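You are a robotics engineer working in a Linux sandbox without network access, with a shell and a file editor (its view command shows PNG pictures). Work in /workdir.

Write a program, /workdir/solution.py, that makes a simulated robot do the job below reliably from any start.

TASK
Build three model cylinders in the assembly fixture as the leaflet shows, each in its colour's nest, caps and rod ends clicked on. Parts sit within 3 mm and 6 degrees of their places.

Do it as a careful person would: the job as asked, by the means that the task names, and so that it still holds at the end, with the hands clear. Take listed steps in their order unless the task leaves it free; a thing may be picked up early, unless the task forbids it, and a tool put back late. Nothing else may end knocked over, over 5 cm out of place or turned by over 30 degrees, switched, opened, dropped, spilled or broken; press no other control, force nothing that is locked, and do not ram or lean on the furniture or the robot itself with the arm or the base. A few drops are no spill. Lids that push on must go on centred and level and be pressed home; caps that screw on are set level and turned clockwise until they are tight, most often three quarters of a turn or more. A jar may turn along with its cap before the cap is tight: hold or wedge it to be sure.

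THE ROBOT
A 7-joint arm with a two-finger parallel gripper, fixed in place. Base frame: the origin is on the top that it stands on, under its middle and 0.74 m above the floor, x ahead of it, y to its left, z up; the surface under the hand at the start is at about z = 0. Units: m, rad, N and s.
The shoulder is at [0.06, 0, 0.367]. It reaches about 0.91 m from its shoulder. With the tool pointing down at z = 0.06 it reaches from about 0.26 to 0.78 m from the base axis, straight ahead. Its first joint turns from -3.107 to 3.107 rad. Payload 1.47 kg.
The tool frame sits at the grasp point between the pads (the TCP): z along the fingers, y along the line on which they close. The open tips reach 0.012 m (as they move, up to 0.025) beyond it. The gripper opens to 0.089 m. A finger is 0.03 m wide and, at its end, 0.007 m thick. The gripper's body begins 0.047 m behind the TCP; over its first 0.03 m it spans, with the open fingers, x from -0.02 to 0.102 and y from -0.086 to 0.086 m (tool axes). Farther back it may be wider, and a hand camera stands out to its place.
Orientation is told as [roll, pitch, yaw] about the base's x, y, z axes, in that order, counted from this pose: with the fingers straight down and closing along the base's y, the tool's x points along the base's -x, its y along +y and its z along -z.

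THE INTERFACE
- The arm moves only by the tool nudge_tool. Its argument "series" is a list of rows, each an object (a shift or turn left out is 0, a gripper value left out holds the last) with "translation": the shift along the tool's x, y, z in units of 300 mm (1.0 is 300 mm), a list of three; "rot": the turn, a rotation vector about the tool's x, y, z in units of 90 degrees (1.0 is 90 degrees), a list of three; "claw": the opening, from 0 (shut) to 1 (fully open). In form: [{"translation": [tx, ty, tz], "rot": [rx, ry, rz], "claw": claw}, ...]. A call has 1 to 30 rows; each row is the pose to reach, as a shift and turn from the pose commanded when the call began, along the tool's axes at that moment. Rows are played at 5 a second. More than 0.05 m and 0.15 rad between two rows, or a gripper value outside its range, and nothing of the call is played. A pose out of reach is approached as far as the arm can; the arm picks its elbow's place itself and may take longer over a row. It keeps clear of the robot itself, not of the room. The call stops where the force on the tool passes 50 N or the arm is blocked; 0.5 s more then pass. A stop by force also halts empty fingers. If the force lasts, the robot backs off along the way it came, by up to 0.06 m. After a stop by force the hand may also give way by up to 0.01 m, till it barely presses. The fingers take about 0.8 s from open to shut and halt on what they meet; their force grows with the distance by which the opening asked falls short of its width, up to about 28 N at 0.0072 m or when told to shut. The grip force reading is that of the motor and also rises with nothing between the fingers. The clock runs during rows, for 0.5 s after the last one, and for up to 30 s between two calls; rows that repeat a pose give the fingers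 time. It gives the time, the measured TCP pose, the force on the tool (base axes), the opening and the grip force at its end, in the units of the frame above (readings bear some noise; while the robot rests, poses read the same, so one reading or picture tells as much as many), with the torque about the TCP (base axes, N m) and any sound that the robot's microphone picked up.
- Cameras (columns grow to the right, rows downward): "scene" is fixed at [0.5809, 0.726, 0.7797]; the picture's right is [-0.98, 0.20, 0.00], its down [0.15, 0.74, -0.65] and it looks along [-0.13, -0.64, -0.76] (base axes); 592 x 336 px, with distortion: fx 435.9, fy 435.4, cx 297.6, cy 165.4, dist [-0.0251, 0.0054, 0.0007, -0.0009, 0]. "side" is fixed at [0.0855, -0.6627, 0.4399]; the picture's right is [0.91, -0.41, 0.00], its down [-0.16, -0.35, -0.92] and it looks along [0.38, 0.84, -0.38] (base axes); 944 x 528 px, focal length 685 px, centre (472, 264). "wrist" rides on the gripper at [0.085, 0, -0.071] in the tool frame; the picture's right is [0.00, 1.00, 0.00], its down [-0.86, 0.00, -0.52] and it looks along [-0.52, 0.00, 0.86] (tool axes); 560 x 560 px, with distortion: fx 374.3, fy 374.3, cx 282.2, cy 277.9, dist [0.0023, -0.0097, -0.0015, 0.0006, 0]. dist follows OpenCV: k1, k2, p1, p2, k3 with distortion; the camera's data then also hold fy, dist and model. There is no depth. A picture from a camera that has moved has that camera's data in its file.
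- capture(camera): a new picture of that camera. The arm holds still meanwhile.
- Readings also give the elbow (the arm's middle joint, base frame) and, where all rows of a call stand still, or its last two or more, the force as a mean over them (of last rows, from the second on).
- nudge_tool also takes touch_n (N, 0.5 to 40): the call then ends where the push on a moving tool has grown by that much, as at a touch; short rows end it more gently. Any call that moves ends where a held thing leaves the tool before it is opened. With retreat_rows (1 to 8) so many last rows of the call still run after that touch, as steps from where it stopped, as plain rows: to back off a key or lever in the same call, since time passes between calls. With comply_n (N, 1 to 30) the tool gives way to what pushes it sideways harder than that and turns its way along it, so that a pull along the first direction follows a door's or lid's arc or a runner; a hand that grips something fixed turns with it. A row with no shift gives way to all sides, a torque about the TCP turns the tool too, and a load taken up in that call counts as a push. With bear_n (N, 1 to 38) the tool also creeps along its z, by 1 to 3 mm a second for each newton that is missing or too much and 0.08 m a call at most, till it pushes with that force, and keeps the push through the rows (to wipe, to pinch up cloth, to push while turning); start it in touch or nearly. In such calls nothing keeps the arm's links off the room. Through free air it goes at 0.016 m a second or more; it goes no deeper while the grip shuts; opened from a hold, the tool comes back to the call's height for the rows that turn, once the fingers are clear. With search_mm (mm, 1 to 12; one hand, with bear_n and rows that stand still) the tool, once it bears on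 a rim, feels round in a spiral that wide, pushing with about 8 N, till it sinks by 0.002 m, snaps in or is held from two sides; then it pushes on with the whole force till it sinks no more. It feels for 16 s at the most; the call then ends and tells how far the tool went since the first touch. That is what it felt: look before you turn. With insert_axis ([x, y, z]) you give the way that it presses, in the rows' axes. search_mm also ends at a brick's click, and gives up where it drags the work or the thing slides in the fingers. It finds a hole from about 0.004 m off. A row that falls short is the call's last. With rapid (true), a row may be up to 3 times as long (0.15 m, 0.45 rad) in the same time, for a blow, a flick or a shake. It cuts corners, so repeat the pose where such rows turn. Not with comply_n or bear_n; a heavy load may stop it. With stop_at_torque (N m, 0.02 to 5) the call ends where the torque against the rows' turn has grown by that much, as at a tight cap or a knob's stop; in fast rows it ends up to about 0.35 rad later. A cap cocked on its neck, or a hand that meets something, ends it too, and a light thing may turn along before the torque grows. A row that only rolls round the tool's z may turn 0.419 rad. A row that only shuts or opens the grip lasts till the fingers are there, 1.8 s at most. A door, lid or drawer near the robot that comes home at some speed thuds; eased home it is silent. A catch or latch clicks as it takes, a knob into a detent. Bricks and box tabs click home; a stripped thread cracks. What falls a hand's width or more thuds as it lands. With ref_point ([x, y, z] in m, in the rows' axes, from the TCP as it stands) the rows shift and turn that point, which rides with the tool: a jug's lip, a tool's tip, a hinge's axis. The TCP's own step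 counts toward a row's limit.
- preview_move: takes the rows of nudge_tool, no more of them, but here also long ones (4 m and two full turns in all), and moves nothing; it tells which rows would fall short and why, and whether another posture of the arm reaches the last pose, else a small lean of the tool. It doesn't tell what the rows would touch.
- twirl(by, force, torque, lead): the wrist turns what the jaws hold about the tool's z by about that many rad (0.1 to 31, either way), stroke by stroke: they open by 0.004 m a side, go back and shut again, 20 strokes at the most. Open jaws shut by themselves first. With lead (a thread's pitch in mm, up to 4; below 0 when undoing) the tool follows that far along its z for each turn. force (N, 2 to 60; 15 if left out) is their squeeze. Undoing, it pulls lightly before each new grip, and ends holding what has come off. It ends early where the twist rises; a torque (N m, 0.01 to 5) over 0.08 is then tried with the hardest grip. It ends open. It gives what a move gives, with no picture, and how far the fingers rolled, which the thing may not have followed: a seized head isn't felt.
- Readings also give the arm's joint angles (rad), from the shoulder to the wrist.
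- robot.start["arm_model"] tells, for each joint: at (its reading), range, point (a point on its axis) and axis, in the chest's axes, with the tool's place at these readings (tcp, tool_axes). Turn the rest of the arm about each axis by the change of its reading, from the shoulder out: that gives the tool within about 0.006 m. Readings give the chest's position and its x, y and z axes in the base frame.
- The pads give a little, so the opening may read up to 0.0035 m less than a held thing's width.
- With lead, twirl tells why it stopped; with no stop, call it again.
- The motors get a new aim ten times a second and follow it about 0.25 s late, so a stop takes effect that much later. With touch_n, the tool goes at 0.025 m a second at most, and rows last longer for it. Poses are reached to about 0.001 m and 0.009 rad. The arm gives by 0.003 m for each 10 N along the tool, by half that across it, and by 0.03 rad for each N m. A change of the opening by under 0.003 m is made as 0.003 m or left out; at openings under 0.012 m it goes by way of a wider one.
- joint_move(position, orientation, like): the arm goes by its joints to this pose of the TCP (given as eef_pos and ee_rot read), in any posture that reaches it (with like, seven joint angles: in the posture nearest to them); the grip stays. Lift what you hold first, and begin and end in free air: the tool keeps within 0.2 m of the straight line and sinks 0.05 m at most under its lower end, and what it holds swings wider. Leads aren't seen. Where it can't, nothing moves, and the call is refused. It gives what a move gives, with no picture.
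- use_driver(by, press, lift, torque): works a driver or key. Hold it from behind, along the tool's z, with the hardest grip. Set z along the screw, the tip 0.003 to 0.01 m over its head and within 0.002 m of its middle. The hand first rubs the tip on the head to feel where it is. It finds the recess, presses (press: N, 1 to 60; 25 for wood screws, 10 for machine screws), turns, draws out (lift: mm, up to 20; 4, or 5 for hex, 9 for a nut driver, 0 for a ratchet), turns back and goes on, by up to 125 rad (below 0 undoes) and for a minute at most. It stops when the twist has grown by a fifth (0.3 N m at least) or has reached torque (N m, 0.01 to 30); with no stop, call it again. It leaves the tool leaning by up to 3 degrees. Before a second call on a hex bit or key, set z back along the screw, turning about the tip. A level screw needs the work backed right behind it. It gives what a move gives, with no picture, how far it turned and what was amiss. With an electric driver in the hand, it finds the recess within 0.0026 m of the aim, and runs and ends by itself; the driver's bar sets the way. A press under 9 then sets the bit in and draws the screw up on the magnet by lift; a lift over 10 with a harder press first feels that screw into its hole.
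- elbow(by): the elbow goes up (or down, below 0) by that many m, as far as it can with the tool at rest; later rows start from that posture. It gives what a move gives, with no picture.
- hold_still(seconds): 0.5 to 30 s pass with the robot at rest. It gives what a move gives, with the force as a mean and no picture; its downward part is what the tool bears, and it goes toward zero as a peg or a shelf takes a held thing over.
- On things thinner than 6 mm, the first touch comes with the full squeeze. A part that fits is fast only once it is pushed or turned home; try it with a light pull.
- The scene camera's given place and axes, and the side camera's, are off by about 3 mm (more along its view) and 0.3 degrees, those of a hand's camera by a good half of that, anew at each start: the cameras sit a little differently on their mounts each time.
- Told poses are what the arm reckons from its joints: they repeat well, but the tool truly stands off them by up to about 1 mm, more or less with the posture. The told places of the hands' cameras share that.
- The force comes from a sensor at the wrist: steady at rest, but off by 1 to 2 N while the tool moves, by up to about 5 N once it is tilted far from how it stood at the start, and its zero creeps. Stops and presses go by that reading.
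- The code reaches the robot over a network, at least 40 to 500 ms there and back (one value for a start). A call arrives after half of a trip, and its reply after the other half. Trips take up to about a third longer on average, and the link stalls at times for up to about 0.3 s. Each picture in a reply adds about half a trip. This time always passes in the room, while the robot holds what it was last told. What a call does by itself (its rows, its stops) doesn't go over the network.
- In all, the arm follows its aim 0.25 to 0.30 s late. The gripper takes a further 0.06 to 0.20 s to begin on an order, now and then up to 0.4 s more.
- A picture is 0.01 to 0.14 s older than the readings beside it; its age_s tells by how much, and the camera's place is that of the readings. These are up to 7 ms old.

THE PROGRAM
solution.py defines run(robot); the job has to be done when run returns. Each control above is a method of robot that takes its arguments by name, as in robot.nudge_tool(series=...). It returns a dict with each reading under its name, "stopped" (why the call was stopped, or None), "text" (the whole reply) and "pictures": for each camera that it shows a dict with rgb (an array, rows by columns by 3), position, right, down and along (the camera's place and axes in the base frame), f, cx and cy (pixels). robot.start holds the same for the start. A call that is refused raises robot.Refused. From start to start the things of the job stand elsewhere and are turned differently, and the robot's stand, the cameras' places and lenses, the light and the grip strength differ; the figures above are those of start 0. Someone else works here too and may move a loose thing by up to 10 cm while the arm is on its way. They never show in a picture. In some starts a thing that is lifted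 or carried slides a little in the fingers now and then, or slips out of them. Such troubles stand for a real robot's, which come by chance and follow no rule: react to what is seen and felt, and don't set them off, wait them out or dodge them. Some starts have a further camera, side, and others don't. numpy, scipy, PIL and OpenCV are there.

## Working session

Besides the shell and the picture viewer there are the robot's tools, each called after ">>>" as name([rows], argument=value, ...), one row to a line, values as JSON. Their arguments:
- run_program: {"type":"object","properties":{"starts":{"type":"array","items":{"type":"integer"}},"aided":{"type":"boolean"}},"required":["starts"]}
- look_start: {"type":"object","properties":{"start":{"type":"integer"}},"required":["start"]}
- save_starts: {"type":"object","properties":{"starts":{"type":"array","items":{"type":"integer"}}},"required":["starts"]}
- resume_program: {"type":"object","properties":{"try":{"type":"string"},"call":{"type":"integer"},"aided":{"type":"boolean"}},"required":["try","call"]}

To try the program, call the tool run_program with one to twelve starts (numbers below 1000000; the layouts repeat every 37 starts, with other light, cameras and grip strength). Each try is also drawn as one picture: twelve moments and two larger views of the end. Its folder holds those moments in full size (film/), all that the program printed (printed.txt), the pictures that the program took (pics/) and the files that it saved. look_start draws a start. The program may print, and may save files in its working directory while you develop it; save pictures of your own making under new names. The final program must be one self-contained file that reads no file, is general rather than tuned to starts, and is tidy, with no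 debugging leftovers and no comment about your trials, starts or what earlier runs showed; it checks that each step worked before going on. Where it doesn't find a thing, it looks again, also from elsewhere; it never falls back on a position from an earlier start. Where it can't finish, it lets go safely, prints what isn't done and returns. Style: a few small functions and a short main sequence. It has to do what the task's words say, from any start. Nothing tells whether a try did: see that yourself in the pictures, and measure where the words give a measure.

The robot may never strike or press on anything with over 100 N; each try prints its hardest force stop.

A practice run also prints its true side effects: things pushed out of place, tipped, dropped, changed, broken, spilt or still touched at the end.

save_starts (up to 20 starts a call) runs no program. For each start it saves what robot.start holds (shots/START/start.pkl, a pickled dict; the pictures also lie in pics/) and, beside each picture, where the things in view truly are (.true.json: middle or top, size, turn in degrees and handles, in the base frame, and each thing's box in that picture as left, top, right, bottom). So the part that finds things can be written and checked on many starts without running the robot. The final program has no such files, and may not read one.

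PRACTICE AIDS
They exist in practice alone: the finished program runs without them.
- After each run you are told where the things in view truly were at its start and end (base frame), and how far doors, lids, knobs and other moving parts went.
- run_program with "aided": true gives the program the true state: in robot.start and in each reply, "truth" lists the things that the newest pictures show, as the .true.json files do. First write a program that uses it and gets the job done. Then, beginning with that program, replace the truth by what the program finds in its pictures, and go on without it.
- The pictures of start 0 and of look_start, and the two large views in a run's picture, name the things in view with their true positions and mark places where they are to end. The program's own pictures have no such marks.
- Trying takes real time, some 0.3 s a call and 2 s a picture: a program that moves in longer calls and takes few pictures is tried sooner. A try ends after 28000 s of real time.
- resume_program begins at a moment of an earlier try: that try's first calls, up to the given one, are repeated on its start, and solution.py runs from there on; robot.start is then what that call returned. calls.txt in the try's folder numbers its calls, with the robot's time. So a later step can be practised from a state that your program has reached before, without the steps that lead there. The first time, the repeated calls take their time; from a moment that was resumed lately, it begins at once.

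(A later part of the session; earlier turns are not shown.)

```bash
cd /workdir && cat src/80_look.py src/90_job.py; cat dev.py inject.py offset.py
```

```text
# ---------------------------------------------------------------- looking about

def overview(spot, height=0.34):
    """A pose from which the camera looks down on this spot of the bench."""
    heading, reach = bearing(spot), np.clip(span(spot), 0.15, 0.85)
    tilt = np.interp(reach, [0.15, 0.35, 0.55, 0.85], [-0.3, 0.0, 0.26, 0.7])
    eye = at_height(SHOULDER, height) + flat(heading) * (reach + height * np.tan(0.26 - tilt))
    return Pose(eye - tool_axes(heading, tilt) @ CAMERA, heading, tilt)


def look_from(arm, poses):
    views = []
    for pose in poses:
        arm.glide(arm.pose.raised(max(arm.at[2], pose.at[2])), pose, width=OPEN)
        views.append(arm.look())
    return views


def survey(arm, fixture, height=0.34):
    spots = [(-0.11, -0.14), (-0.33, -0.14), (-0.33, 0.12), (-0.11, 0.12),
             (0.11, 0.12), (0.33, 0.12), (0.33, -0.14), (0.11, -0.14)]
    return look_from(arm, [overview(fixture.to_base([x, y, 0]), height) for x, y in spots])


def find_fixture(arm):
    hub = np.array([0.47, 0.0, 0.36])
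    arm.unwind(hub)
    for heading, tilt in ((0, 0.2), (-1.0, -0.1), (1.0, -0.1), (1.0, 0.5), (-1.0, 0.5), (0, 0.7), (0, -0.3)):
        arm.glide(Pose(hub, heading, tilt))
        frame = spot_fixture(arm.look())
        if frame:
            return frame
    raise Trouble("the fixture isn't in sight")


def measure_fixture(arm, frame):
    """Look at the labels from several sides: the exact frame, the nests' colours and the camera's mount."""
    stations = [(frame.to_base([x, -0.03, z]), turn) for x, z, turn in (
        (0, 0.2, -1.4), (0, 0.2, 0), (0, 0.2, 1.4), (0, 0.11, 0.7), (0.08, 0.12, 0), (-0.08, 0.12, 0), (0, 0.11, -0.7))]
    views = look_from(arm, [Pose(at, bearing(frame.to_base([0, 0, 0])) + turn, 0.0) for at, turn in stations])
    frame, arm.mount, agree = fit_fixture(views, frame, arm.mount, (9, 5, 3, 2))
    dbg("CAL", list(map(float, frame)), arm.mount.round(6).tolist(), agree)
    if agree < 0.7:
        raise Trouble("the fixture's labels can't be made out")
    middles = frame.to_base([np.mean(swatch, 0) for swatch in SWATCHES])
    swatches = np.median([view.colours(middles) for view in views], 0)
    red = np.argmax(swatches[:, 0] / swatches[:, 1])
    black = min({0, 1, 2} - {red}, key=lambda i: swatches[i].sum())
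    return frame, ["red" if i == red else "black" if i == black else "silver" for i in range(3)]


def look_round(arm, bench, name, spot):
    """Look for a part from three sides of a spot, or from higher up where the hand can't get round it."""
    obstacles, views = bench.obstacles(), []
    for turn in np.copysign(1.9, arm.pose.turn) * np.array([1, 0, -1]):
        heading, aside = bearing(spot) + turn, spot + 0.04 * turn * flat(bearing(spot) + np.pi / 2)
        poses = [overview(aside, height) for height in (0.26, 0.32, 0.4)]
        if 0.28 < span(spot) < 0.68:
            poses.insert(0, Pose(at_height(spot, 0.12) + 0.03 * flat(heading), heading, 0.0))
        travel(arm, bench, next((p for p in poses if clearance(obstacles, p, [OPEN]) > 0.01), poses[-1]), OPEN)
        views.append(arm.look())
        bench.mask_known(views[-1], KINDS[name].hue == "grey")
    dbg("SEARCH", name, spot)
    return locate(views, name, spot)


def sightings(arm, bench, name, place):
    """Yield what is most like a lost part: around its last place, standing anywhere, lying anywhere."""
    yield look_round(arm, bench, name, place)
    known = [part for part in bench.parts if part.name == name]
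    bench.note(survey(arm, bench.fixture, 0.29))
    new = [part for part in bench.parts if part.name == name and not any(overlap(part, old) for old in known)]
    yield max(new, key=lambda part: part.score, default=None)
    grid = bench.fixture.to_base(box_points(((-0.32, -0.17, 0), (0.32, 0.15, 0)), 0.17))
    for spot in sorted(grid, key=lambda spot: np.linalg.norm(spot - place)):
        yield look_round(arm, bench, name, spot)


def search(arm, bench, name, place):
    """Find a part that was last at `place`, however it lies now."""
    bench.parts = [p for p in bench.parts if p.name != name or np.linalg.norm((p.middle - place)[:2]) > 0.02]
    found = []
    for part in filter(None, sightings(arm, bench, name, at_height(place, 0.0))):
        found.append(part)
        dbg("sighting", part.middle, part.axis, part.score)
        if max(part.score for part in found) > 0.3 - 0.007 * len(found):
            break
    part = max(found, key=lambda part: part.score, default=None)
    if not part or part.score < 0.17:
        raise Trouble(f"no {name} is to be found")
    bench.parts = [other for other in bench.parts if not rules_out(part, other)] + [part]
    return part


def look_closely(arm, bench, part, grasp):
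    """Look at the part from two sides, ending over it; the part as now seen, or None if it has gone."""
    hover, obstacles = grasp.pose.backed(HOVER), bench.obstacles()
    inward = -np.copysign(1.0, hover.turn)
    sides = [hover._replace(heading=hover.heading + inward)] if not hover.tilt else []
    first = next((p for p in sides if clearance(obstacles, p, [OPEN]) > 0.01), hover.backed(0.05))
    travel(arm, bench, first, width=grasp.opening)
    views = [arm.look()]
    arm.glide(hover)
    views.append(arm.look())
    bench.forget(part)
    if part.stands:
        bench.note(views)
        part = next((p for p in bench.named(part.name) if p.stands and np.linalg.norm(p.at - part.at) < 0.02), part)
    part, fits = fit_part(views, part, (4, 3, 2))
    dbg("refit", part.at, fits[-1])
    bench.parts = [other for other in bench.parts if not rules_out(part, other)]
    return part if fits[-1] > 0.3 else None


# ---------------------------------------------------------------- handling parts

def holds(arm, grasp):
    return -0.005 < arm.width - grasp.width < 0.005


def pick(arm, bench, part):
    """Take a part and lift it a little; the grasp, or None if that failed."""
    grasp = plan_grasp(arm, bench, part)
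    part = grasp and look_closely(arm, bench, part, grasp)
    grasp = part and plan_grasp(arm, bench, part)
    if not grasp:
        return None
    pose = grasp.pose
    if abs(wrap(pose.heading - arm.pose.heading)) > 0.3 or abs(pose.tilt - arm.pose.tilt) > 0.1:
        travel(arm, bench, pose.backed(HOVER), grasp.opening)
    if arm.move(pose.backed(0.06), pose, width=grasp.opening, step=0.005, touch_n=6):
        grasp = Grasp.on(part, pose._replace(at=arm.at), grasp.width, grasp.opening)
        arm.grip(0.0)
        if holds(arm, grasp) and arm.rise(pose.at[2] + CARRY) and holds(arm, grasp):
            return grasp
    let_go(arm, grasp.opening)
    return None


def let_go(arm, opening):
    arm.grip(max(opening, arm.width + GAP / 2) if arm.reply["grasp_force"] > 10 else opening)
    arm.move(arm.pose.backed(np.clip(0.115 - arm.at[2], 0, 0.06)), step=0.015)
    arm.rise(0.11)


def resting_poses(arm, bench, grasp):
    """Yield poses that stand the held part on free spots, the nearest first; leaning it where room is short."""
    obstacles, tilt = bench.obstacles(), grasp.upright_tilt
    plan = cKDTree(obstacles[obstacles[:, 2] < 0.11, :2])
    turns = [np.clip(arm.pose.turn, -2, 2), 0] if abs(tilt) < 0.2 else [0, 0.3, -0.3]
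    for most_tilt, turn in itertools.product((1.05, 0.9, 0.7, 0.0), turns):
        for spot in sorted(bench.spots(min(tilt, most_tilt)), key=lambda spot: np.linalg.norm(spot - arm.at)):
            pose, _ = grasp.resting(spot, bearing(spot) + turn, most_tilt)
            if (plan.query(spot[:2])[0] > 0.04 and clearance(obstacles, pose, [grasp.opening], HOVER) > ENOUGH_ROOM
                    and is_reachable(arm, pose)):
                yield pose


def set_down(arm, bench, grasp):
    """Stand the held part where it can be taken straight from above; the place at which it left the hand."""
    for pose in itertools.islice(resting_poses(arm, bench, grasp), 0, 9, 3):
        dbg("rest", pose.at, pose.tilt)
        if carry(arm, bench, grasp, pose, margin=0.02):
            arm.move(pose.raised(pose.at[2] - 0.001), step=0.003, touch_n=4)
            let_go(arm, grasp.opening)
            return pose.at + pose.axes @ grasp.part.middle
        if not holds(arm, grasp):
            return arm.at
    raise Trouble(f"there is no room to set the {grasp.part.name} down")


# ---------------------------------------------------------------- building

def fitting_heading(bench):
    """The hand's heading at the nests: its fingers close along their row."""
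    across = bench.fixture.yaw + np.array([0.5, -0.5]) * np.pi
    return across[np.argmin(abs(wrap(across - bearing(bench.nests[1]))))]


def insert(arm, bench, grasp, goal, stack):
    """Lower the held part into its place and release it there; False if it was lost or didn't go in."""
    entry = max([TOP] + [part.at[2] + part.height for part in stack])
    rest = goal.at[2] + (0.015 if goal.name == "spring" else 0.0)
    pose = Pose(at_height(goal.at, rest), fitting_heading(bench), 0.0)
    pose = pose._replace(at=pose.at - pose.axes @ (grasp.part.at * [1, 0, 1]))
    if not carry(arm, bench, grasp, pose):
        return False
    arm.move(pose.raised(arm.at[2]), pose.raised(pose.at[2] - 0.0005), step=0.003, touch_n=5)
    dbg("lowered", goal.name, arm.measured[2] - pose.at[2], (arm.measured - pose.at)[:2] * 1000)
    if holds(arm, grasp) and arm.measured[2] > pose.at[2] + 0.003:
        arm.bear(8, search_mm=3)
        dbg("lowered", goal.name, arm.measured[2] - pose.at[2], (arm.measured - pose.at)[:2] * 1000)
    went_in = holds(arm, grasp) and arm.measured[2] - pose.at[2] < min(0.012, 0.6 * (entry - rest))
    if went_in:
        let_go(arm, grasp.width + GAP)
    return went_in


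def bring(arm, bench, part, goal, stack):
    """Put a part in if it can be taken upright, else stand it where it can. Whether it went in, and its place."""
    grasp = pick(arm, bench, part)
    if not grasp:
        return False, part.middle
    if part.stands and not grasp.pose.tilt and insert(arm, bench, grasp, goal, stack):
        return True, goal.at
    return False, set_down(arm, bench, grasp) if holds(arm, grasp) else arm.at


def is_at(part, goal):
    """A spring has more play round its rod than the other parts have."""
    return np.linalg.norm(part.at - goal.at) < (0.0042 if goal.name == "spring" else 0.003) and part.axis[2] > 0.95


def is_seated(arm, bench, goal, felt):
    """Whether the nest shows the part in its place; less has to show if it was `felt` going in.
    A piston counts by its rod, which has to be upright from two sides."""
    rod, fits = "piston" in goal.name, []
    shape = goal._replace(solid=[(goal.solid[1][0], 0.024, goal.height)]) if rod else goal
    enough = (0.42 if rod else 0.56) * (0.83 if felt else 1.0)
    for turn in (0.0, 0.9):
        arm.move(arm.pose.raised(0.11), Pose(at_height(goal.at, 0.11), fitting_heading(bench) + turn, 0.0), width=0.05)
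        views = [arm.look()]
        seen, (fit,) = fit_part(views, shape, (4, 3, 2))
        dbg("seated", goal.name, (seen.at - goal.at) * 1000, felt, fit, arm.snapped)
        coloured = KINDS[goal.name].hue in ("grey", body_hue(views, goal))
        fits.append(fit * coloured * is_at(seen, goal))
        if (sum(fits) / 2 if rod else max(fits)) > enough and len(fits) > rod:
            return True
    return False


def click_on(arm, bench, goal):
    """Press a part home with the finger tips, which on a cap stand on both sides of the rod."""
    width = 0.022 * (goal.name == "cap")
    touch = Pose(goal.at + (goal.height + tip_length(width)) * UP, fitting_heading(bench), 0.0)
    for force in (26, 36):
        arm.move(arm.pose.raised(max(arm.at[2], 0.11)), touch.raised(0.11), width=width)
        arm.move(touch.backed(0.004), step=0.01)
        arm.bear(force, comply_n=2)
        arm.move(arm.pose.backed(0.05), step=0.02)
        if arm.snapped:
            return True
    return False


def build_in(arm, bench, index, name):
    """Get one part into its place, looking for it anew whenever it was moved, dropped or set down."""
    goal = Part.upright(name, at_height(bench.nests[index], KINDS[name].seat))
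    part = next(iter(bench.named(name)), None) or search(arm, bench, name, goal.at)
    for _ in range(12):
        arm.snapped = False
        felt, place = bring(arm, bench, part, goal, bench.built[index])
        at_nest = np.linalg.norm((place - goal.at)[:2]) < 0.03
        part = goal if at_nest and is_seated(arm, bench, goal, felt) else search(arm, bench, name, place)
        if is_at(part, goal):
            if name not in ("cap", "rod end") or click_on(arm, bench, goal):
                bench.forget(part)
                bench.built[index].append(goal)
                return
    raise Trouble(f"the {name} doesn't go in")


def leaflet_steps(colours):
    """(nest, part) in the leaflet's order."""
    stacks = [(f"{colour} housing", "small piston" if colour == "black" else "large piston",
               "spring", "cap", "rod end") for colour in colours]
    return [(index, stack[step]) for step in range(5) for index, stack in enumerate(stacks)]


def get_bearings(arm):
    """Find the fixture, the leaflet and the parts; the bench and the nests' colours."""
    fixture, colours = measure_fixture(arm, find_fixture(arm))
    bench, views = Bench(fixture), survey(arm, fixture)
    bench.leaflet = fit_leaflet(views, fixture)
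    bench.note(views)
    needed = [name for _, name in leaflet_steps(colours)]
    if any(len(bench.named(name)) < needed.count(name) for name in needed):
        bench.note(survey(arm, fixture, 0.29))
    return bench, colours


def stand_clear(arm):
    """Lower what may still be in the fingers till it rests, let it go and raise the hand."""
    if arm.width > 0.003 and arm.reply["grasp_force"] > 10:
        arm.move(arm.pose.raised(0.02), step=0.004, touch_n=4)
        let_go(arm, arm.width + GAP)
    arm.rise(0.2)


def run(robot):
    arm, to_do = Arm(robot), None
    try:
        bench, colours = get_bearings(arm)
        to_do = leaflet_steps(colours)
        while to_do:
            build_in(arm, bench, *to_do[0])
            to_do.pop(0)
        print("All three cylinders are built.")
    except (Trouble, robot.Refused) as trouble:
        left = ", ".join(f"{name} in the {colours[nest]} nest" for nest, name in to_do) if to_do else "everything"
        print(f"Stopped: {trouble}. Not done: {left}.")
    stand_clear(arm)


import json
_run = run
RNG = np.random.default_rng(1)
def DROP(): return 0
class _Log:
    def __init__(s, robot):
        s._r = robot; s.start = robot.start; s.Refused = robot.Refused; s.f = open('log.txt', 'w'); s.n = 0; s.k = 0; s.width = 0
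    def __getattr__(s, name):
        fn = getattr(s._r, name)
        def call(**kw):
            import sys
            if name == 'nudge_tool' and sys._getframe(2).f_code.co_name == 'glide' and sys._getframe(3).f_code.co_name == 'carry' and sys._getframe(4).f_code.co_name == 'insert' and np.allclose(sys._getframe(1).f_locals['batch'][-1].at, sys._getframe(2).f_locals['path'][-1].at):
                d = DROP()
                if d:
                    rows = kw['series']; T = np.array([x['translation'] for x in rows]) * 0.3
                    far = np.nonzero(np.linalg.norm((T - T[-1])[:, :2], axis=1) > d)[0]; k = min(far[-1] + 1 if len(far) else 0, len(rows) - 1)
                    rows = [dict(x) for x in rows[:k + 2]]; rows[k]['claw'] = min(1, (s.width + 0.008) / 0.0888)
                    fn(series=rows); s.n += 1; s.f.write(f"{s.n} INJECT d={d:.3f}\n## INJECT {d:.3f}\n")
                    kw = dict(series=[dict(claw=0.0)]); r = dict(fn(**kw)); r['stopped'] = 'injected'
                else: r = fn(**kw)
            else:
                try: r = fn(**kw)
                except s.Refused as e: s.f.write(f"## REFUSED {name} {str(e)[:200]}\n"); raise
            s.n += 1; s.width = r.get('gripper_width', s.width)
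            if name == 'capture' and 'truth' in r: s.f.write('#T ' + json.dumps([(t['name'], t['centre'], t['tilt']) for t in r['truth']]) + '\n')
            f = sys._getframe(1); W = []
            while f and len(W) < 5: W.append(f.f_code.co_name); f = f.f_back
            who = '<'.join([w for w in W if w != 'glide'][:3])
            o = {k: v for k, v in kw.items() if k != 'series'}
            if 'eef_pos' in r:
                extra = [l[:110] for l in r['text'].split('\n') if l.split(':')[0] not in ('clock','eef_pos','ee_rot','ft_force','ft_torque','gripper_width','grasp_force','joint angles','elbow',"joints allow a turn about the tool's z of",'chest position','chest axes','mean force','stops so far')]
                s.f.write(f"{s.n} t{r['clock']} {name[:5]} {who} {o or ''} p{r['eef_pos']} r{r['ee_rot']} F{r['ft_force']} w{r['gripper_width']} g{r['grasp_force']} q{r['joint angles']} e{r['elbow']} {extra or ''}\n")
            else:
                if name == 'capture': s.k += 1
                s.f.write(f"{s.n} {name} #{s.k} {who} {o or ''} {r['text'][:150]}\n")
            s.f.flush(); s.last = r
            return r
        return call
def run(robot):
    global LOG
    LOG = _Log(robot)
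    try: _run(LOG)
    except Exception as e:
        import traceback; LOG.f.write('## CRASH ' + traceback.format_exc()); LOG.f.flush(); print('CRASH', repr(e)[:200])
def dbg(*a):
    if 'LOG' in globals(): LOG.f.write('## ' + ' '.join(str(np.round(x, 4).tolist()) if isinstance(x, (np.ndarray, float, np.floating)) else str(x) for x in a) + '\n')

_build_in = build_in
_armed = [0]
def build_in(arm, bench, index, name):
    _armed[0] = 1
    dbg("STEP", index, name)
    if 'seed' not in globals(): globals()['seed'] = 1; globals()['RNG'] = np.random.default_rng(int(abs(bench.fixture.x) * 1e6))
    return _build_in(arm, bench, index, name)
def DROP():
    if _armed[0]:
        _armed[0] -= 1
        return RNG.uniform(0.005, 0.1)
    return 0

_insert = insert
def insert(arm, bench, grasp, goal, stack):
    a = RNG.uniform(0, 6.28); d = {"spring": 0.003, "large piston": 0.002, "small piston": 0.002}.get(goal.name, 0.0018) * (DROPS.setdefault((goal.name, tuple(goal.at)), [1, 0, 0, 0, 0, 0, 0, 0, 0, 0, 0, 0]).pop(0))
    dbg("OFFSET", goal.name, d * flat(a))
    return _insert(arm, bench, grasp, goal._replace(at=goal.at + d * flat(a)), stack)
DROPS = {}
```

```bash
cd /workdir && cat ev.py ev2.py el.py lg.sh; ls runs | tail -30; python3 el.py 032; grep -h "REFUSED\|CRASH" runs/032*/log.txt | head
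```

```text
"""events of a run, compactly"""
import sys,re,json,numpy as np
NM={'spring':'short spring','cap':'blue cap'}
r='runs/'+sys.argv[1]; lo=int(sys.argv[2]) if len(sys.argv)>2 else 0; hi=int(sys.argv[3]) if len(sys.argv)>3 else 1e9
n=0;T=[];name='';last=''
for l in open(r+'/log.txt'):
    m=re.match(r'(\d+) ',l)
    if m: n=int(m[1])
    if l.startswith('#T'): T=json.loads(l[3:])+(T if 'look_round' in last else []); T=T[:45]
    if m and 'capture' in l: last=l
    if l.startswith('## SEARCH'): name=re.match(r'## SEARCH ([a-z ]+) \[',l)[1]; spot=np.array(json.loads(l[l.index('['):]))
    if not lo<=n<=hi: continue
    if m:
        for k in ('heard: thud','blocked','passed 50','force on the tool passed','fall short'):
            if k in l and 'preview' not in l: print(n,'!!',k)
    elif l.startswith('## STEP'): print(n,l[3:].strip())
    elif l.startswith('## located'):
        c=eval(l[11:]); tr=sorted([(t[1],t[2]) for t in T if t[0]==NM.get(name,name)],key=lambda t:np.linalg.norm(np.array(t[0])-(c[0][0] if c else spot)))[:1]
        d=[x for x in c[1:] if np.linalg.norm(np.subtract(x[0],c[0][0]))>0.003 or abs(x[1]-c[0][1])>30][:1]
        print('  ',n,'found',str(c[:1]).replace(' ',''),'true',str(tr).replace(' ',''),'next',[x[1:] for x in d])
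    elif l.startswith('## plan') and ('ODD' in l or 'None' in l):
        print('  ',n,re.sub(r'np.float64|array| ','',l[l.index(']')+8:].strip())[:150])
    elif l.startswith('## rest'): print('  ',n,'rest tilt',l.split()[-1])
    elif l.startswith('## refit') and float(l.split()[-1])<0.5: print('  ',n,l[3:].strip())
    elif l.startswith('## seated') and (l.split()[-3]=='False' or float(l.split()[-2])<0.56): print('  ',n,'seated',*l.split()[-3:-1])
    elif l.startswith(('## INJECT','## REFUSED','## CRASH')): print('  ',n,l[3:].strip())
"""one line per step of an inject run"""
import sys,re,subprocess
for r in sys.argv[1:]:
    print(r); out=subprocess.run(['python3','ev.py',r],capture_output=True,text=True).stdout; line=''
    for l in out.split('\n'):
        l=l.replace('np.float64','')
        if 'STEP' in l: print(line); line=l.replace('STEP ','')+': '
        elif 'found' in l:
            m=re.search(r'found (\S+) true (\S+)',l); f,t=eval(m[1]),eval(m[2])
            if not f: line+='F- '; continue
            import numpy as np
            ok=t and np.linalg.norm(np.subtract(f[0][0],t[0][0]))<0.005 and (abs(f[0][1]-t[0][1])<20 or 'spring' in line and abs(180-f[0][1]-t[0][1])<20)
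            line+=(f"z{t[0][0][2]*1000:.0f}/{t[0][1]}" if ok else f"WRONG@{l.split()[0]}({f[0][1]}|{t[0][1] if t else ''})")+f"={f[0][2]:.2f} ".replace('0.','.')
        elif 'INJECT' in l: line+='| '
        elif 'rest' in l: line+='R%.1f '%float(l.split()[-1])
        elif 'None' in l: line+='NOGRASP '
        elif '!!' in l: line+=l.split('!!')[1][:8]+'!! '
        elif 'seated' in l: line+='s'+l.split()[-2][0]+l.split()[-1][1:4]+' '
        elif 'refit' in l: line+='refit'+l.split()[-1][1:4]+' '
    print(line[:400])
import sys,re,json,glob,numpy as np,collections
def rows(r):
    for l in open(r+'/log.txt'):
        m=re.match(r'(\d+) t\S+ (\w+) (\S+) .*? ?p(\[.*?\]) r(\[.*?\]) F.* q(\[.*?\]) e(\[.*?\])',l)
        if m: yield int(m[1]),m[2],m[3],*(np.array(json.loads(m[k])) for k in (4,5,6,7))
if __name__=='__main__':
  for r in sorted(sum([glob.glob('runs/'+a+'*') for a in sys.argv[1:]],[])):
    R=list(rows(r))[4:]
    b=[np.arctan2(x[3][1],x[3][0]-.06) for x in R]
    back=[(x[6][0]-.06)*np.cos(a)+x[6][1]*np.sin(a) for x,a in zip(R,b)]; side=[-(x[6][0]-.06)*np.sin(a)+x[6][1]*np.cos(a) for x,a in zip(R,b)]
    i,j,k=np.argmin(back),np.argmax(np.abs(side)),np.argmin([x[6][1] for x in R])
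    print(r[5:],'back %.3f @%d %s | side %.3f @%d %s | miny %.3f @%d minx %.3f'%(back[i],R[i][0],R[i][2][5:],side[j],R[j][0],R[j][2][5:],R[k][6][1],R[k][0],min(x[6][0] for x in R)), 'elbows',sum(x[1]=='elbow' for x in R))
#!/bin/bash
# lg.sh run from to : compact log
awk -v a=${2:-0} -v b=${3:-99999} '/^[0-9]/{n=$1} n>=a&&n<=b' runs/$1/log.txt | sed -E 's/ q\[[^]]*\] e\[[^]]*\]//; s/, /,/g; s/ g[0-9.]+ / /' | cut -c1-${W:-230}
027_start11
027_start13
027_start2
027_start9
028_start12
028_start2
029_start2
030_start0
030_start10
030_start14
030_start15
030_start16
030_start17
030_start18
030_start19
030_start7
031_start0
031_start18
032_start38
032_start40
032_start41
032_start42
032_start43
032_start45
032_start46
032_start47
032_start51
032_start54
032_start55
032_start56
032_start38 back -0.074 @34 look_from<survey | side 0.083 @84 carry<insert | miny -0.063 @309 minx -0.022 elbows 0
032_start40 back -0.075 @24 look_from<survey | side -0.063 @221 carry<insert | miny -0.049 @24 minx -0.000 elbows 0
032_start41 back -0.075 @33 ghten<look_from<survey | side -0.074 @142 travel<look_closely | miny -0.050 @33 minx -0.029 elbows 0
032_start42 back -0.076 @35 look_from<survey | side 0.079 @239 carry<insert | miny -0.030 @161 minx -0.012 elbows 0
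032_start43 back -0.079 @37 look_from<survey | side 0.075 @38 look_from<survey | miny -0.054 @334 minx -0.027 elbows 0
032_start45 back -0.076 @24 look_from<survey | side -0.089 @138 carry<insert | miny -0.061 @89 minx -0.001 elbows 0
032_start46 back -0.076 @36 look_from<survey | side 0.062 @38 look_from<survey | miny -0.122 @170 minx -0.021 elbows 0
032_start47 back -0.075 @34 look_from<survey | side 0.067 @130 travel<look_round | miny -0.049 @187 minx -0.015 elbows 0
032_start51 back -0.076 @34 look_from<survey | side 0.056 @166 carry<insert | miny -0.084 @178 minx -0.023 elbows 0
032_start54 back -0.080 @37 ghten<look_from<survey | side -0.220 @285 pick<bring | miny -0.126 @288 minx -0.034 elbows 0
032_start55 back -0.081 @336 travel<look_round | side -0.091 @386 rise<stand_clear | miny -0.185 @237 minx -0.038 elbows 0
032_start56 back -0.079 @37 look_from<survey | side 0.085 @273 carry<insert | miny -0.083 @193 minx -0.030 elbows 0
```

```bash
cd /workdir && for r in runs/032*; do n=$(basename $r); echo "== $n $(tail -1 $r/log.txt | cut -c1-14)"; python3 ev.py $n | cut -c1-170; done 2>&1 | head -120; W=260 ./lg.sh 032_start54 272 292
```

```text
== 032_start38 324 t663.7 nud
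   61 rest tilt 0.25
   76 found [([0.5625,0.4291,0.0125],0,0.51)] true [([0.562,0.429,0.013],0)] next []
   160 seated True 0.5498
== 032_start40 311 t585.8 nud
   105 seated True 0.5582
   107 seated True 0.3715
   122 seated True 0.4477
== 032_start41 335 t606.2 nud
1 !! blocked
   276 rest tilt -0.3
   289 found [([0.2091,0.2374,0.0075],0,0.51)] true [([0.21,0.238,0.009],0)] next []
== 032_start42 348 t748.7 nud
   61 rest tilt 0.25
   76 found [([0.632,0.2886,0.0125],0,0.52)] true [([0.632,0.288,0.013],0)] next []
   196 rest tilt 0.25
   212 found [([0.6614,0.26,0.0052],0,0.44)] true [([0.661,0.26,0.006],0)] next []
== 032_start43 368 t742.4 nud
   68 rest tilt 0.25
   83 found [([0.6667,0.2537,0.0125],0,0.49)] true [([0.667,0.253,0.013],0)] next []
   148 seated True 0.3769
   314 rest tilt -0.3
   328 found [([0.3139,-0.1285,0.0075],0,0.53)] true [([0.314,-0.129,0.009],0)] next []
== 032_start45 387 t739.3 nud
   96 rest tilt -0.3
   109 found [([0.2689,0.2033,0.0235],0,0.54)] true [([0.27,0.203,0.024],0)] next []
   128 seated True 0.4364
   145 seated True 0.4397
   221 seated False 0.8787
   243 found [([0.3297,0.1346,0.0055],0,0.57)] true [([0.331,0.135,0.006],0)] next []
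   260 found [([0.3791,0.1284,0.0055],0,0.58)] true [([0.38,0.128,0.006],0)] next []
   309 rest tilt 0.65
   323 found [([0.7096,0.1034,0.0075],0,0.51)] true [([0.71,0.103,0.009],0)] next []
== 032_start46 355 t729.9 nud
   98 rest tilt 0.25
   113 found [([0.6882,0.1886,0.0235],0,0.54)] true [([0.689,0.188,0.024],0)] next []
   205 rest tilt 0.25
   220 found [([0.7038,0.1471,0.0052],0,0.46)] true [([0.704,0.147,0.006],0)] next []
== 032_start47 330 t627.1 nud
   107 seated True 0.4477
   112 refit [0.8719, 0.2196, 0.0] 0.3629
   117 rest tilt 0.85
   132 found [([0.6966,0.1408,0.024],0,0.45)] true [([0.696,0.14,0.024],0)] next [(0, 0.32)]
   146 seated True 0.434
   166 seated True 0.5181
   171 refit [0.671, 0.2804, 0.0] 0.4419
== 032_start51 313 t626.5 nud
   128 seated True 0.5443
   278 rest tilt -0.45
   293 found [([0.3075,-0.1365,0.0075],0,0.49)] true [([0.307,-0.136,0.009],0)] next []
== 032_start54 359 t701.4 nud
   67 rest tilt 0.45
   83 found [([0.6466,0.2871,0.0125],0,0.51)] true [([0.646,0.288,0.013],0)] next []
   117 found [([0.513,0.091,0.0125],0,0.6)] true [([0.513,0.092,0.013],0)] next []
   166 seated True 0.4455
   202 None-1.0
   210 found [([0.3693,0.2176,0.0052],0,0.4)] true [([0.369,0.218,0.006],0)] next []
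== 032_start55 386 t780.8 nud
   67 found [([0.3097,-0.3836,0.0125],0,0.62)] true [([0.31,-0.383,0.013],0)] next []
   298 rest tilt -0.3
   312 found [([0.3301,-0.0832,0.0075],0,0.5)] true [([0.33,-0.083,0.009],0)] next []
   332 None-1.0
   339 found [([0.1505,0.0112,0.0075],0,0.48)] true [([0.151,0.011,0.009],0)] next []
   351 rest tilt -0.6
   365 found [([0.3504,0.0163,0.0075],0,0.47)] true [([0.351,0.017,0.009],0)] next []
== 032_start56 326 t637.0 nud
   108 seated True 0.5599
   143 seated True 0.5586
   145 seated True 0.5367
   244 found [([0.3951,0.1527,0.0055],0,0.61)] true [([0.396,0.152,0.006],0)] next []
272 t532.4 nudge move<let_go<insert  p[0.4049,0.16,0.1147] r[0.0,0.002,2.36] F[0.5,-0.1,0.0] w0.0516 
273 t533.7 nudge move<is_seated<build_in  p[0.4054,0.1601,0.1098] r[0.0,0.002,2.36] F[0.5,-0.1,0.2] w0.0516 
#T [["red housing",[0.457,0.213,0.022],0],["large piston",[0.353,0.107,0.037],0],["short spring",[0.353,0.107,0.025],0],["black housing",[0.405,0.161,0.022],0],["small piston",[0.405,0.16,0.037],0],["short spring",[0.406,0.16,0.025],0],["silver housing",[0.352
274 capture #65 look<is_seated<build_in {'camera': 'wrist'} taken
## seated cap [-0.6445,0.4375,0.0] True 0.8824 False
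275 t535.6 nudge move<click_on<build_in  p[0.4053,0.1601,0.1098] r[0.0,0.002,2.36] F[0.4,-0.1,0.1] w0.0216 
276 t537.3 nudge move<click_on<build_in  p[0.4054,0.1603,0.0707] r[0.0,0.002,2.351] F[0.4,-0.2,0.1] w0.0216 
277 t539.5 nudge bear<click_on<build_in {'bear_n': 26,'comply_n': 2} p[0.4065,0.1608,0.0668] r[0.003,-0.004,2.352] F[-2.0,-1.9,28.0] w0.0227 ['heard: snap']
278 t540.9 nudge move<click_on<build_in  p[0.4022,0.159,0.1057] r[0.011,-0.007,2.356] F[0.3,0.0,-0.2] w0.0216 
279 preview_move #65 reaches<is_reachable<plan_grasp  every row is in reach
## plan cap [0.2154,0.1482,0.0] 0.7985 (array([0.2154,0.1482,0.0289]),np.float64(0.02),0) 0.0049
280 t543.3 nudge move<travel<look_closely  p[0.2153,0.1482,0.1043] r[0.0,0.002,2.924] F[0.2,0.1,-0.1] w0.0516 
#T [["red housing",[0.457,0.213,0.022],0],["large piston",[0.353,0.107,0.037],0],["short spring",[0.353,0.107,0.025],0],["black housing",[0.405,0.16,0.022],0],["small piston",[0.404,0.16,0.037],0],["short spring",[0.405,0.159,0.025],0],["silver housing",[0.352
281 capture #66 look<look_closely<pick {'camera': 'wrist'} taken
282 t546.1 nudge move<look_closely<pick  p[0.2158,0.1491,0.1041] r[0.002,0.003,-2.358] F[0.0,0.1,0.3] w0.0516 
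#T [["red housing",[0.457,0.213,0.022],0],["large piston",[0.353,0.107,0.037],0],["short spring",[0.353,0.107,0.025],0],["black housing",[0.405,0.16,0.022],0],["small piston",[0.404,0.16,0.037],0],["short spring",[0.405,0.159,0.025],0],["silver housing",[0.352
283 capture #67 look<look_closely<pick {'camera': 'wrist'} taken
## refit [0.215,0.148,0.0] 0.9248
284 preview_move #67 reaches<is_reachable<plan_grasp  every row is in reach
## plan cap [0.215,0.148,0.0] 0.8316 (array([0.215 ,0.148 ,0.0289]),np.float64(0.02),0) 0.0049
285 t552.1 nudge move<pick<bring {'touch_n': 6} p[0.2152,0.148,0.0289] r[0.002,0.003,-2.36] F[0.4,0.3,0.1] w0.0516 
286 t553.3 nudge grip<pick<bring  p[0.2151,0.1479,0.029] r[0.002,0.003,-2.36] F[0.6,0.1,0.7] w0.04 
287 t554.6 nudge move<rise<pick  p[0.2147,0.1482,0.0559] r[0.002,0.003,-2.36] F[0.2,0.1,-0.3] w0.04 
288 t557.5 nudge move<carry<insert  p[0.2783,0.1584,0.0549] r[-0.002,-0.004,2.85] F[0.2,0.0,-0.1] w0.04 
289 t560.8 joint straighten<carry<insert {'position': [0.2782926069478654,0.15809380165535977,0.05501769308005358],'orientation': [-0.0007989351411519241,-0.0013911517155986708,2.8487765509840965],'like': [0.6268025359198313,-0.695,0.0,2.77,0.0,0.62,0.91961974
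290 t563.4 nudge move<carry<insert  p[0.3527,0.1076,0.0993] r[0.002,0.002,2.353] F[0.0,0.3,-0.1] w0.04 
291 t567.4 nudge move<insert<bring {'touch_n': 5} p[0.3529,0.1074,0.0612] r[0.002,0.002,2.354] F[0.0,-0.1,1.1] w0.04 ['stopped in row 16: the force on the tool changed by as much as was asked; the commanded pose now lies on the r']
## lowered cap 0.0013 [0.3779,0.4166]
292 t568.4 nudge grip<let_go<insert  p[0.3529,0.1074,0.0611] r[0.002,0.002,2.353] F[0.3,0.3,0.2] w0.0516 
```

```bash
cd /workdir && head -6 runs/032_start41/log.txt | cut -c1-520; cat runs/032_start41/printed.txt | head; echo; grep -E "^(280|282|285|286|287|288|289|290) " runs/032_start54/log.txt | sed -E 's/\{.*\}//' | cut -c1-260; echo; grep -E "^(23[0-9]) t" runs/032_start55/log.txt | sed -E 's/\{.*\}//' | cut -c1-260; echo; W=200 ./lg.sh 032_start54 198 216 | grep -v '^#T'; W=200 ./lg.sh 032_start55 326 352 | grep -v '^#T'
```

```text
1 t2.8 nudge move<unwind<find_fixture  p[0.4779, 0.0166, 0.3607] r[-0.005, -0.009, -0.15] F[-0.1, -0.1, -0.1] w0.0888 g0.1 q[-1.827, 0.492, 2.059, 2.133, -0.459, 1.281, -2.567] e[0.0751, -0.1251, 0.6371] ['the forearm leant on something, up to 36 N', 'hardest press of base, trunk or arm so far: 33 N', 'stopped in row 7: the arm was blocked; the commanded pose is now the measured one']
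2 t7.0 joint unwind<find_fixture<get_bearings {'position': [0.47, 0.0, 0.36], 'orientation': [0.0, 0.0, 3.141592653589793], 'like': [0.0, -0.2, 0.0, 2.1, 0.0, 1.2, 0.0]} p[0.4698, -0.0004, 0.36] r[0.0, 0.002, -3.14] F[0.0, -0.1, 0.1] w0.0888 g0.1 q[-0.003, -0.22, 0.002, 2.178, 0.002, 1.182, -0.003] e[0.0469, -0.0, 0.6638] ['hardest press of base, trunk or arm so far: 33 N']
3 t8.3 nudge move<find_fixture<get_bearings  p[0.4701, 0.0005, 0.36] r[-0.002, 0.2, -3.14] F[0.7, 0.1, 0.4] w0.0888 g0.0 q[-0.003, -0.37, 0.003, 2.37, 0.003, 0.941, -0.003] e[0.0031, 0.0001, 0.6589] ['hardest press of base, trunk or arm so far: 33 N']
#T [["red housing", [0.758, 0.136, 0.013], 0], ["large piston", [0.679, 0.141, 0.024], 0], ["short spring", [0.552, 0.238, 0.006], 0], ["black housing", [0.71, 0.238, 0.013], 0], ["small piston", [0.548, 0.082, 0.024], 0], ["short spring", [0.629, 0.241, 0.006], 0], ["silver housing", [0.55, 0.292, 0.013], 0], ["large piston", [0.653, 0.314, 0.024], 0], ["short spring", [0.389, 0.447, 0.006], 0], ["blue cap", [0.441, 0.022, 0.006], 0], ["rod end", [0.37, 0.293, 0.009], 0], ["blue cap", [0.464, 0.319, 0.006], 0], ["
4 capture #1 look<find_fixture<get_bearings {'camera': 'wrist'} taken
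5 t11.9 nudge move<look_from<measure_fixture  p[0.4524, 0.2069, 0.2] r[0.0, -0.004, 2.163] F[0.1, 0.0, 0.2] w0.0888 g0.0 q[0.086, 0.115, 0.401, 2.314, -0.065, 0.723, 1.511] e[0.1399, 0.027, 0.6529] ['hardest press of base, trunk or arm so far: 33 N']
All three cylinders are built.

280 t543.3 nudge move<travel<look_closely  p[0.2153, 0.1482, 0.1043] r[0.0, 0.002, 2.924] F[0.2, 0.1, -0.1] w0.0516 g0.1 q[1.049, -0.257, -0.45, 3.126, -0.431, 0.271, 1.248] e[0.0659, -0.036, 0.6621] 
282 t546.1 nudge move<look_closely<pick  p[0.2158, 0.1491, 0.1041] r[0.002, 0.003, -2.358] F[0.0, 0.1, 0.3] w0.0516 g0.0 q[1.171, -0.264, -0.625, 3.115, -0.581, 0.281, 0.342] e[0.075, -0.0441, 0.6612] 
285 t552.1 nudge move<pick<bring  p[0.2152, 0.148, 0.0289] r[0.002, 0.003, -2.36] F[0.4, 0.3, 0.1] w0.0516 g0.1 q[2.351, -0.75, -2.133, 2.871, -1.838, 0.641, 1.187] e[0.247, -0.125, 0.5621] 
286 t553.3 nudge grip<pick<bring  p[0.2151, 0.1479, 0.029] r[0.002, 0.003, -2.36] F[0.6, 0.1, 0.7] w0.04 g27.9 q[2.351, -0.749, -2.131, 2.871, -1.838, 0.641, 1.185] e[0.246, -0.1251, 0.5621] 
287 t554.6 nudge move<rise<pick  p[0.2147, 0.1482, 0.0559] r[0.002, 0.003, -2.36] F[0.2, 0.1, -0.3] w0.04 g27.6 q[2.215, -0.621, -1.953, 2.932, -1.656, 0.572, 1.075] e[0.211, -0.1202, 0.5939] 
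288 t557.5 nudge move<carry<insert  p[0.2783, 0.1584, 0.0549] r[-0.002, -0.004, 2.85] F[0.2, 0.0, -0.1] w0.04 g27.7 q[2.267, -0.695, -2.005, 2.77, -1.518, 0.62, 1.953] e[0.228, -0.1261, 0.5782] 
289 t560.8 joint straighten<carry<insert  p[0.278, 0.1576, 0.0544] r[-0.003, -0.002, 2.85] F[0.3, -0.1, -0.1] w0.04 g27.9 q[0.653, 0.208, 0.012, 2.922, 0.15, 0.01, 0.806] e[0.148, 0.068, 0.6429] 
290 t563.4 nudge move<carry<insert  p[0.3527, 0.1076, 0.0993] r[0.002, 0.002, 2.353] F[0.0, 0.3, -0.1] w0.04 g27.8 q[0.712, 0.068, -0.339, 2.81, 0.077, 0.269, 1.087] e[0.124, 0.032, 0.656] 

230 t426.8 nudge move<click_on<build_in  p[0.4198, -0.2203, 0.0962] r[0.014, -0.005, 1.569] F[-0.1, 0.3, -0.3] w0.0217 g0.0 q[-0.445, 0.325, -0.096, 2.412, 0.07, 0.421, 0.974] e[0.1869, -0.066, 0.6279] ['stopped in row 3: the held thing left the tool; the comm
231 t429.0 nudge move<travel<look_closely  p[0.2106, -0.3098, 0.1302] r[-0.001, -0.002, 1.005] F[-0.1, 0.6, -0.1] w0.0517 g0.1 q[-0.695, 0.024, -0.419, 2.702, 0.03, 0.419, 0.995] e[0.0879, -0.052, 0.659] 
232 t431.2 nudge move<travel<look_closely  p[0.0022, -0.3999, 0.1032] r[0.0, -0.002, 0.436] F[-0.5, 0.2, 0.2] w0.0517 g0.1 q[-1.086, 0.316, -0.574, 2.475, 0.419, 0.433, 0.686] e[0.097, -0.1309, 0.6323] 
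233 t432.6 joint straighten<travel<look_closely  p[0.002, -0.4002, 0.1033] r[0.001, -0.003, 0.438] F[-0.4, 0.3, 0.1] w0.0517 g0.1 q[-1.662, 0.26, -0.047, 2.489, 0.037, 0.398, 0.962] e[0.0459, -0.1251, 0.6368] 
235 t435.4 nudge move<look_closely<pick  p[0.0028, -0.4003, 0.104] r[0.003, -0.001, 1.437] F[-0.3, 0.0, -0.1] w0.0517 g0.0 q[-1.801, 0.258, 0.08, 2.489, -0.063, 0.398, 0.042] e[0.036, -0.1229, 0.6371] 
237 t440.4 nudge move<pick<bring  p[0.0028, -0.4, 0.0288] r[0.0, 0.0, 1.44] F[-0.3, 0.0, 0.0] w0.0517 g0.1 q[-1.791, 0.508, 0.052, 2.445, -0.14, 0.188, 0.094] e[0.0219, -0.1849, 0.597] 
238 t442.1 nudge grip<pick<bring  p[0.0028, -0.3999, 0.0288] r[0.0, 0.0, 1.44] F[-0.2, 0.1, -0.1] w0.0399 g27.4 q[-1.791, 0.508, 0.052, 2.447, -0.14, 0.188, 0.094] e[0.0217, -0.184, 0.597] 
239 t443.3 nudge move<rise<pick  p[0.0029, -0.3997, 0.0565] r[0.0, 0.0, 1.44] F[-0.4, -0.1, -0.3] w0.0399 g27.8 q[-1.806, 0.414, 0.075, 2.471, -0.119, 0.26, 0.079] e[0.025, -0.1619, 0.6139] 

198 t381.4 nudge move<insert<bring {'touch_n': 5} p[0.4586,0.2131,0.0608] r[-0.004,-0.002,2.353] F[0.2,-0.1,0.4] w0.0165 
## lowered spring -0.0002 [0.0463,0.0163]
199 t382.7 nudge grip<let_go<insert  p[0.4584,0.213,0.0606] r[-0.004,-0.002,2.353] F[0.1,-0.2,0.0] w0.0275 
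200 t384.3 nudge move<let_go<insert  p[0.4587,0.2129,0.1152] r[0.002,0.002,2.353] F[0.3,0.0,0.3] w0.0275 
201 t385.5 nudge move<is_seated<build_in  p[0.4584,0.2135,0.1101] r[0.002,0.002,2.353] F[0.2,0.0,0.6] w0.0505 
202 capture #50 look<is_seated<build_in {'camera': 'wrist'} taken
## seated spring [0.0174,-0.5551,0.0] True 0.7672 False
## plan spring [0.3698,0.2176,0.0] 0.6785 None -1.0
203 t391.0 nudge move<travel<look_round  p[0.3782,0.1884,0.1198] r[-0.004,0.0,1.855] F[0.5,-0.1,0.2] w0.0883 
204 capture #51 look<look_round<sightings {'camera': 'wrist'} taken
205 t393.8 nudge move<travel<look_round  p[0.3865,0.2122,0.1302] r[0.003,-0.002,2.805] F[0.2,0.0,0.3] w0.0883 
206 t396.4 nudge move<travel<look_round  p[0.3942,0.2346,0.1198] r[0.0,0.002,-2.527] F[0.5,0.1,0.2] w0.0883 
207 capture #52 look<look_round<sightings {'camera': 'wrist'} taken
208 t399.2 nudge move<travel<look_round  p[0.3707,0.2352,0.1299] r[0.002,-0.002,-1.581] F[0.5,-0.1,-0.1] w0.0883 
209 t401.8 nudge move<travel<look_round  p[0.3455,0.2348,0.1203] r[-0.002,0.004,-0.63] F[0.4,-0.1,0.3] w0.0883 
210 capture #53 look<look_round<sightings {'camera': 'wrist'} taken
## SEARCH spring [0.3698,0.2176,0.0]
## located [([0.3693,0.2176,0.0052],0,0.4),([0.3694,0.2177,0.0052],0,0.4),([0.3694,0.2178,0.0052],0,0.4),([0.3694,0.2178,0.0052],0,0.4)]
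## sighting [0.3693,0.2176,0.0052] [0.0,0.0,1.0] 0.4031
## plan spring [0.3693,0.2176,0.0] 0.4031 (array([0.3657,0.2211,0.027 ]),np.float64(-1.4),0) 0.0034
211 t411.4 nudge move<travel<look_closely  p[0.3565,0.2279,0.1299] r[-0.002,0.002,-1.834] F[0.4,0.2,0.1] w0.0275 
212 t414.3 nudge move<travel<look_closely  p[0.3651,0.2207,0.1018] r[-0.004,0.002,-2.93] F[0.5,0.2,0.3] w0.0275 
213 capture #54 look<look_closely<pick {'camera': 'wrist'} taken
214 t416.9 nudge move<look_closely<pick  p[0.3653,0.2213,0.102] r[0.002,0.002,2.36] F[0.3,0.4,0.2] w0.0275 
215 capture #55 look<look_closely<pick {'camera': 'wrist'} taken
## refit [0.3683,0.218,0.0] 0.6615
## plan spring [0.3683,0.218,0.0] 0.5765 (array([0.3648,0.2215,0.027 ]),np.float64(-1.4),0) 0.0035
216 t423.4 nudge move<pick<bring {'touch_n': 6} p[0.3647,0.2218,0.0274] r[0.0,0.002,2.354] F[0.4,0.1,0.3] w0.0275 
326 t656.0 nudge move<let_go<insert  p[0.3483,-0.2257,0.1123] r[0.007,-0.005,1.566] F[-0.2,-0.3,-0.3] w0.03 
327 t657.2 nudge move<is_seated<build_in  p[0.35,-0.2236,0.1099] r[-0.002,-0.003,1.571] F[0.1,0.2,-0.2] w0.0502 
328 capture #73 look<is_seated<build_in {'camera': 'wrist'} taken
## seated rod end [0.6492,-0.6477,0.0] True 0.8043 False
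329 t659.1 nudge move<click_on<build_in  p[0.3501,-0.2237,0.11] r[-0.003,-0.003,1.571] F[-0.1,-0.2,-0.4] w0.0 
330 t660.3 nudge move<click_on<build_in  p[0.3495,-0.2237,0.0956] r[0.005,0.002,1.571] F[-0.1,-0.3,-0.4] w0.0 
331 t662.5 nudge bear<click_on<build_in {'bear_n': 26,'comply_n': 2} p[0.3509,-0.2242,0.0926] r[-0.002,0.005,1.57] F[-2.7,1.4,25.7] w0.0 ['heard: snap']
332 t663.9 nudge move<click_on<build_in  p[0.346,-0.2213,0.1311] r[0.009,-0.002,1.569] F[-0.3,-0.2,-0.4] w0.0 
## plan rod end [0.1501,0.0112,0.0] 0.6432 None -1.0
333 t666.6 nudge move<travel<look_round  p[0.3465,-0.2214,0.1312] r[0.0,-0.003,2.372] F[-0.2,-0.2,-0.3] w0.0889 
334 t668.8 nudge move<travel<look_round  p[0.2472,-0.1204,0.2178] r[-0.004,-0.298,2.569] F[0.0,-0.2,-0.7] w0.0889 
335 capture #74 look<look_round<sightings {'camera': 'wrist'} taken
336 t671.3 nudge move<travel<look_round  p[0.2803,0.0279,0.2177] r[0.0,-0.3,-3.016] F[0.1,-0.4,-0.5] w0.0889 
337 capture #75 look<look_round<sightings {'camera': 'wrist'} taken
338 t673.8 nudge move<travel<look_round  p[0.2118,0.162,0.2176] r[-0.003,-0.304,-2.32] F[0.0,-0.2,-0.3] w0.0889 
339 capture #76 look<look_round<sightings {'camera': 'wrist'} taken
## SEARCH rod end [0.1501,0.0112,0.0]
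## located [([0.1505,0.0112,0.0075],0,0.48),([0.1505,0.0112,0.0075],0,0.48),([0.1505,0.0112,0.0075],0,0.48),([0.1505,0.0112,0.0075],0,0.48)]
## sighting [0.1505,0.0112,0.0075] [0.0,0.0,1.0] 0.4813
340 preview_move #76 reaches<is_reachable<plan_grasp  every row is in reach
341 preview_move #76 reaches<is_reachable<plan_grasp  every row is in reach
## plan rod end [0.1505,0.0112,0.0] 0.4813 (array([0.1605,0.0112,0.0314]),np.float64(-0.12),-0.6) -0.0011
342 t682.5 nudge move<travel<look_closely  p[0.2318,0.011,0.1351] r[-0.006,-0.599,3.14] F[-0.2,-0.1,-0.4] w0.0296 
343 capture #77 look<look_closely<pick {'camera': 'wrist'} taken
344 t683.8 nudge move<look_closely<pick  p[0.2027,0.0108,0.0939] r[-0.004,-0.599,3.14] F[-0.2,0.0,-0.8] w0.0296 
345 capture #78 look<look_closely<pick {'camera': 'wrist'} taken
## refit [0.1502,0.011,0.0] 0.7468
346 preview_move #78 reaches<is_reachable<plan_grasp  every row is in reach
347 preview_move #78 reaches<is_reachable<plan_grasp  every row is in reach
## plan rod end [0.1502,0.011,0.0] 0.6622 (array([0.1602,0.011 ,0.0314]),np.float64(-0.12),-0.6) -0.0011
348 t689.0 nudge move<pick<bring {'touch_n': 6} p[0.1605,0.0106,0.0314] r[-0.004,-0.599,3.14] F[-0.1,0.1,-0.5] w0.0296 
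349 t690.2 nudge grip<pick<bring  p[0.1605,0.0106,0.0314] r[-0.004,-0.599,3.14] F[0.0,0.3,-0.7] w0.0175 
350 t692.2 nudge move<rise<pick  p[0.1598,0.0108,0.0582] r[0.002,-0.604,3.137] F[-0.1,-0.2,-0.7] w0.0175 
351 preview_move #78 reaches<is_reachable<resting_poses  every row is in reach
## rest [0.3602,0.017,0.0314] -0.6
352 t695.6 nudge move<carry<set_down  p[0.3602,0.0174,0.0588] r[0.0,-0.598,-3.081] F[-0.1,-0.1,-0.4] w0.0175 
```

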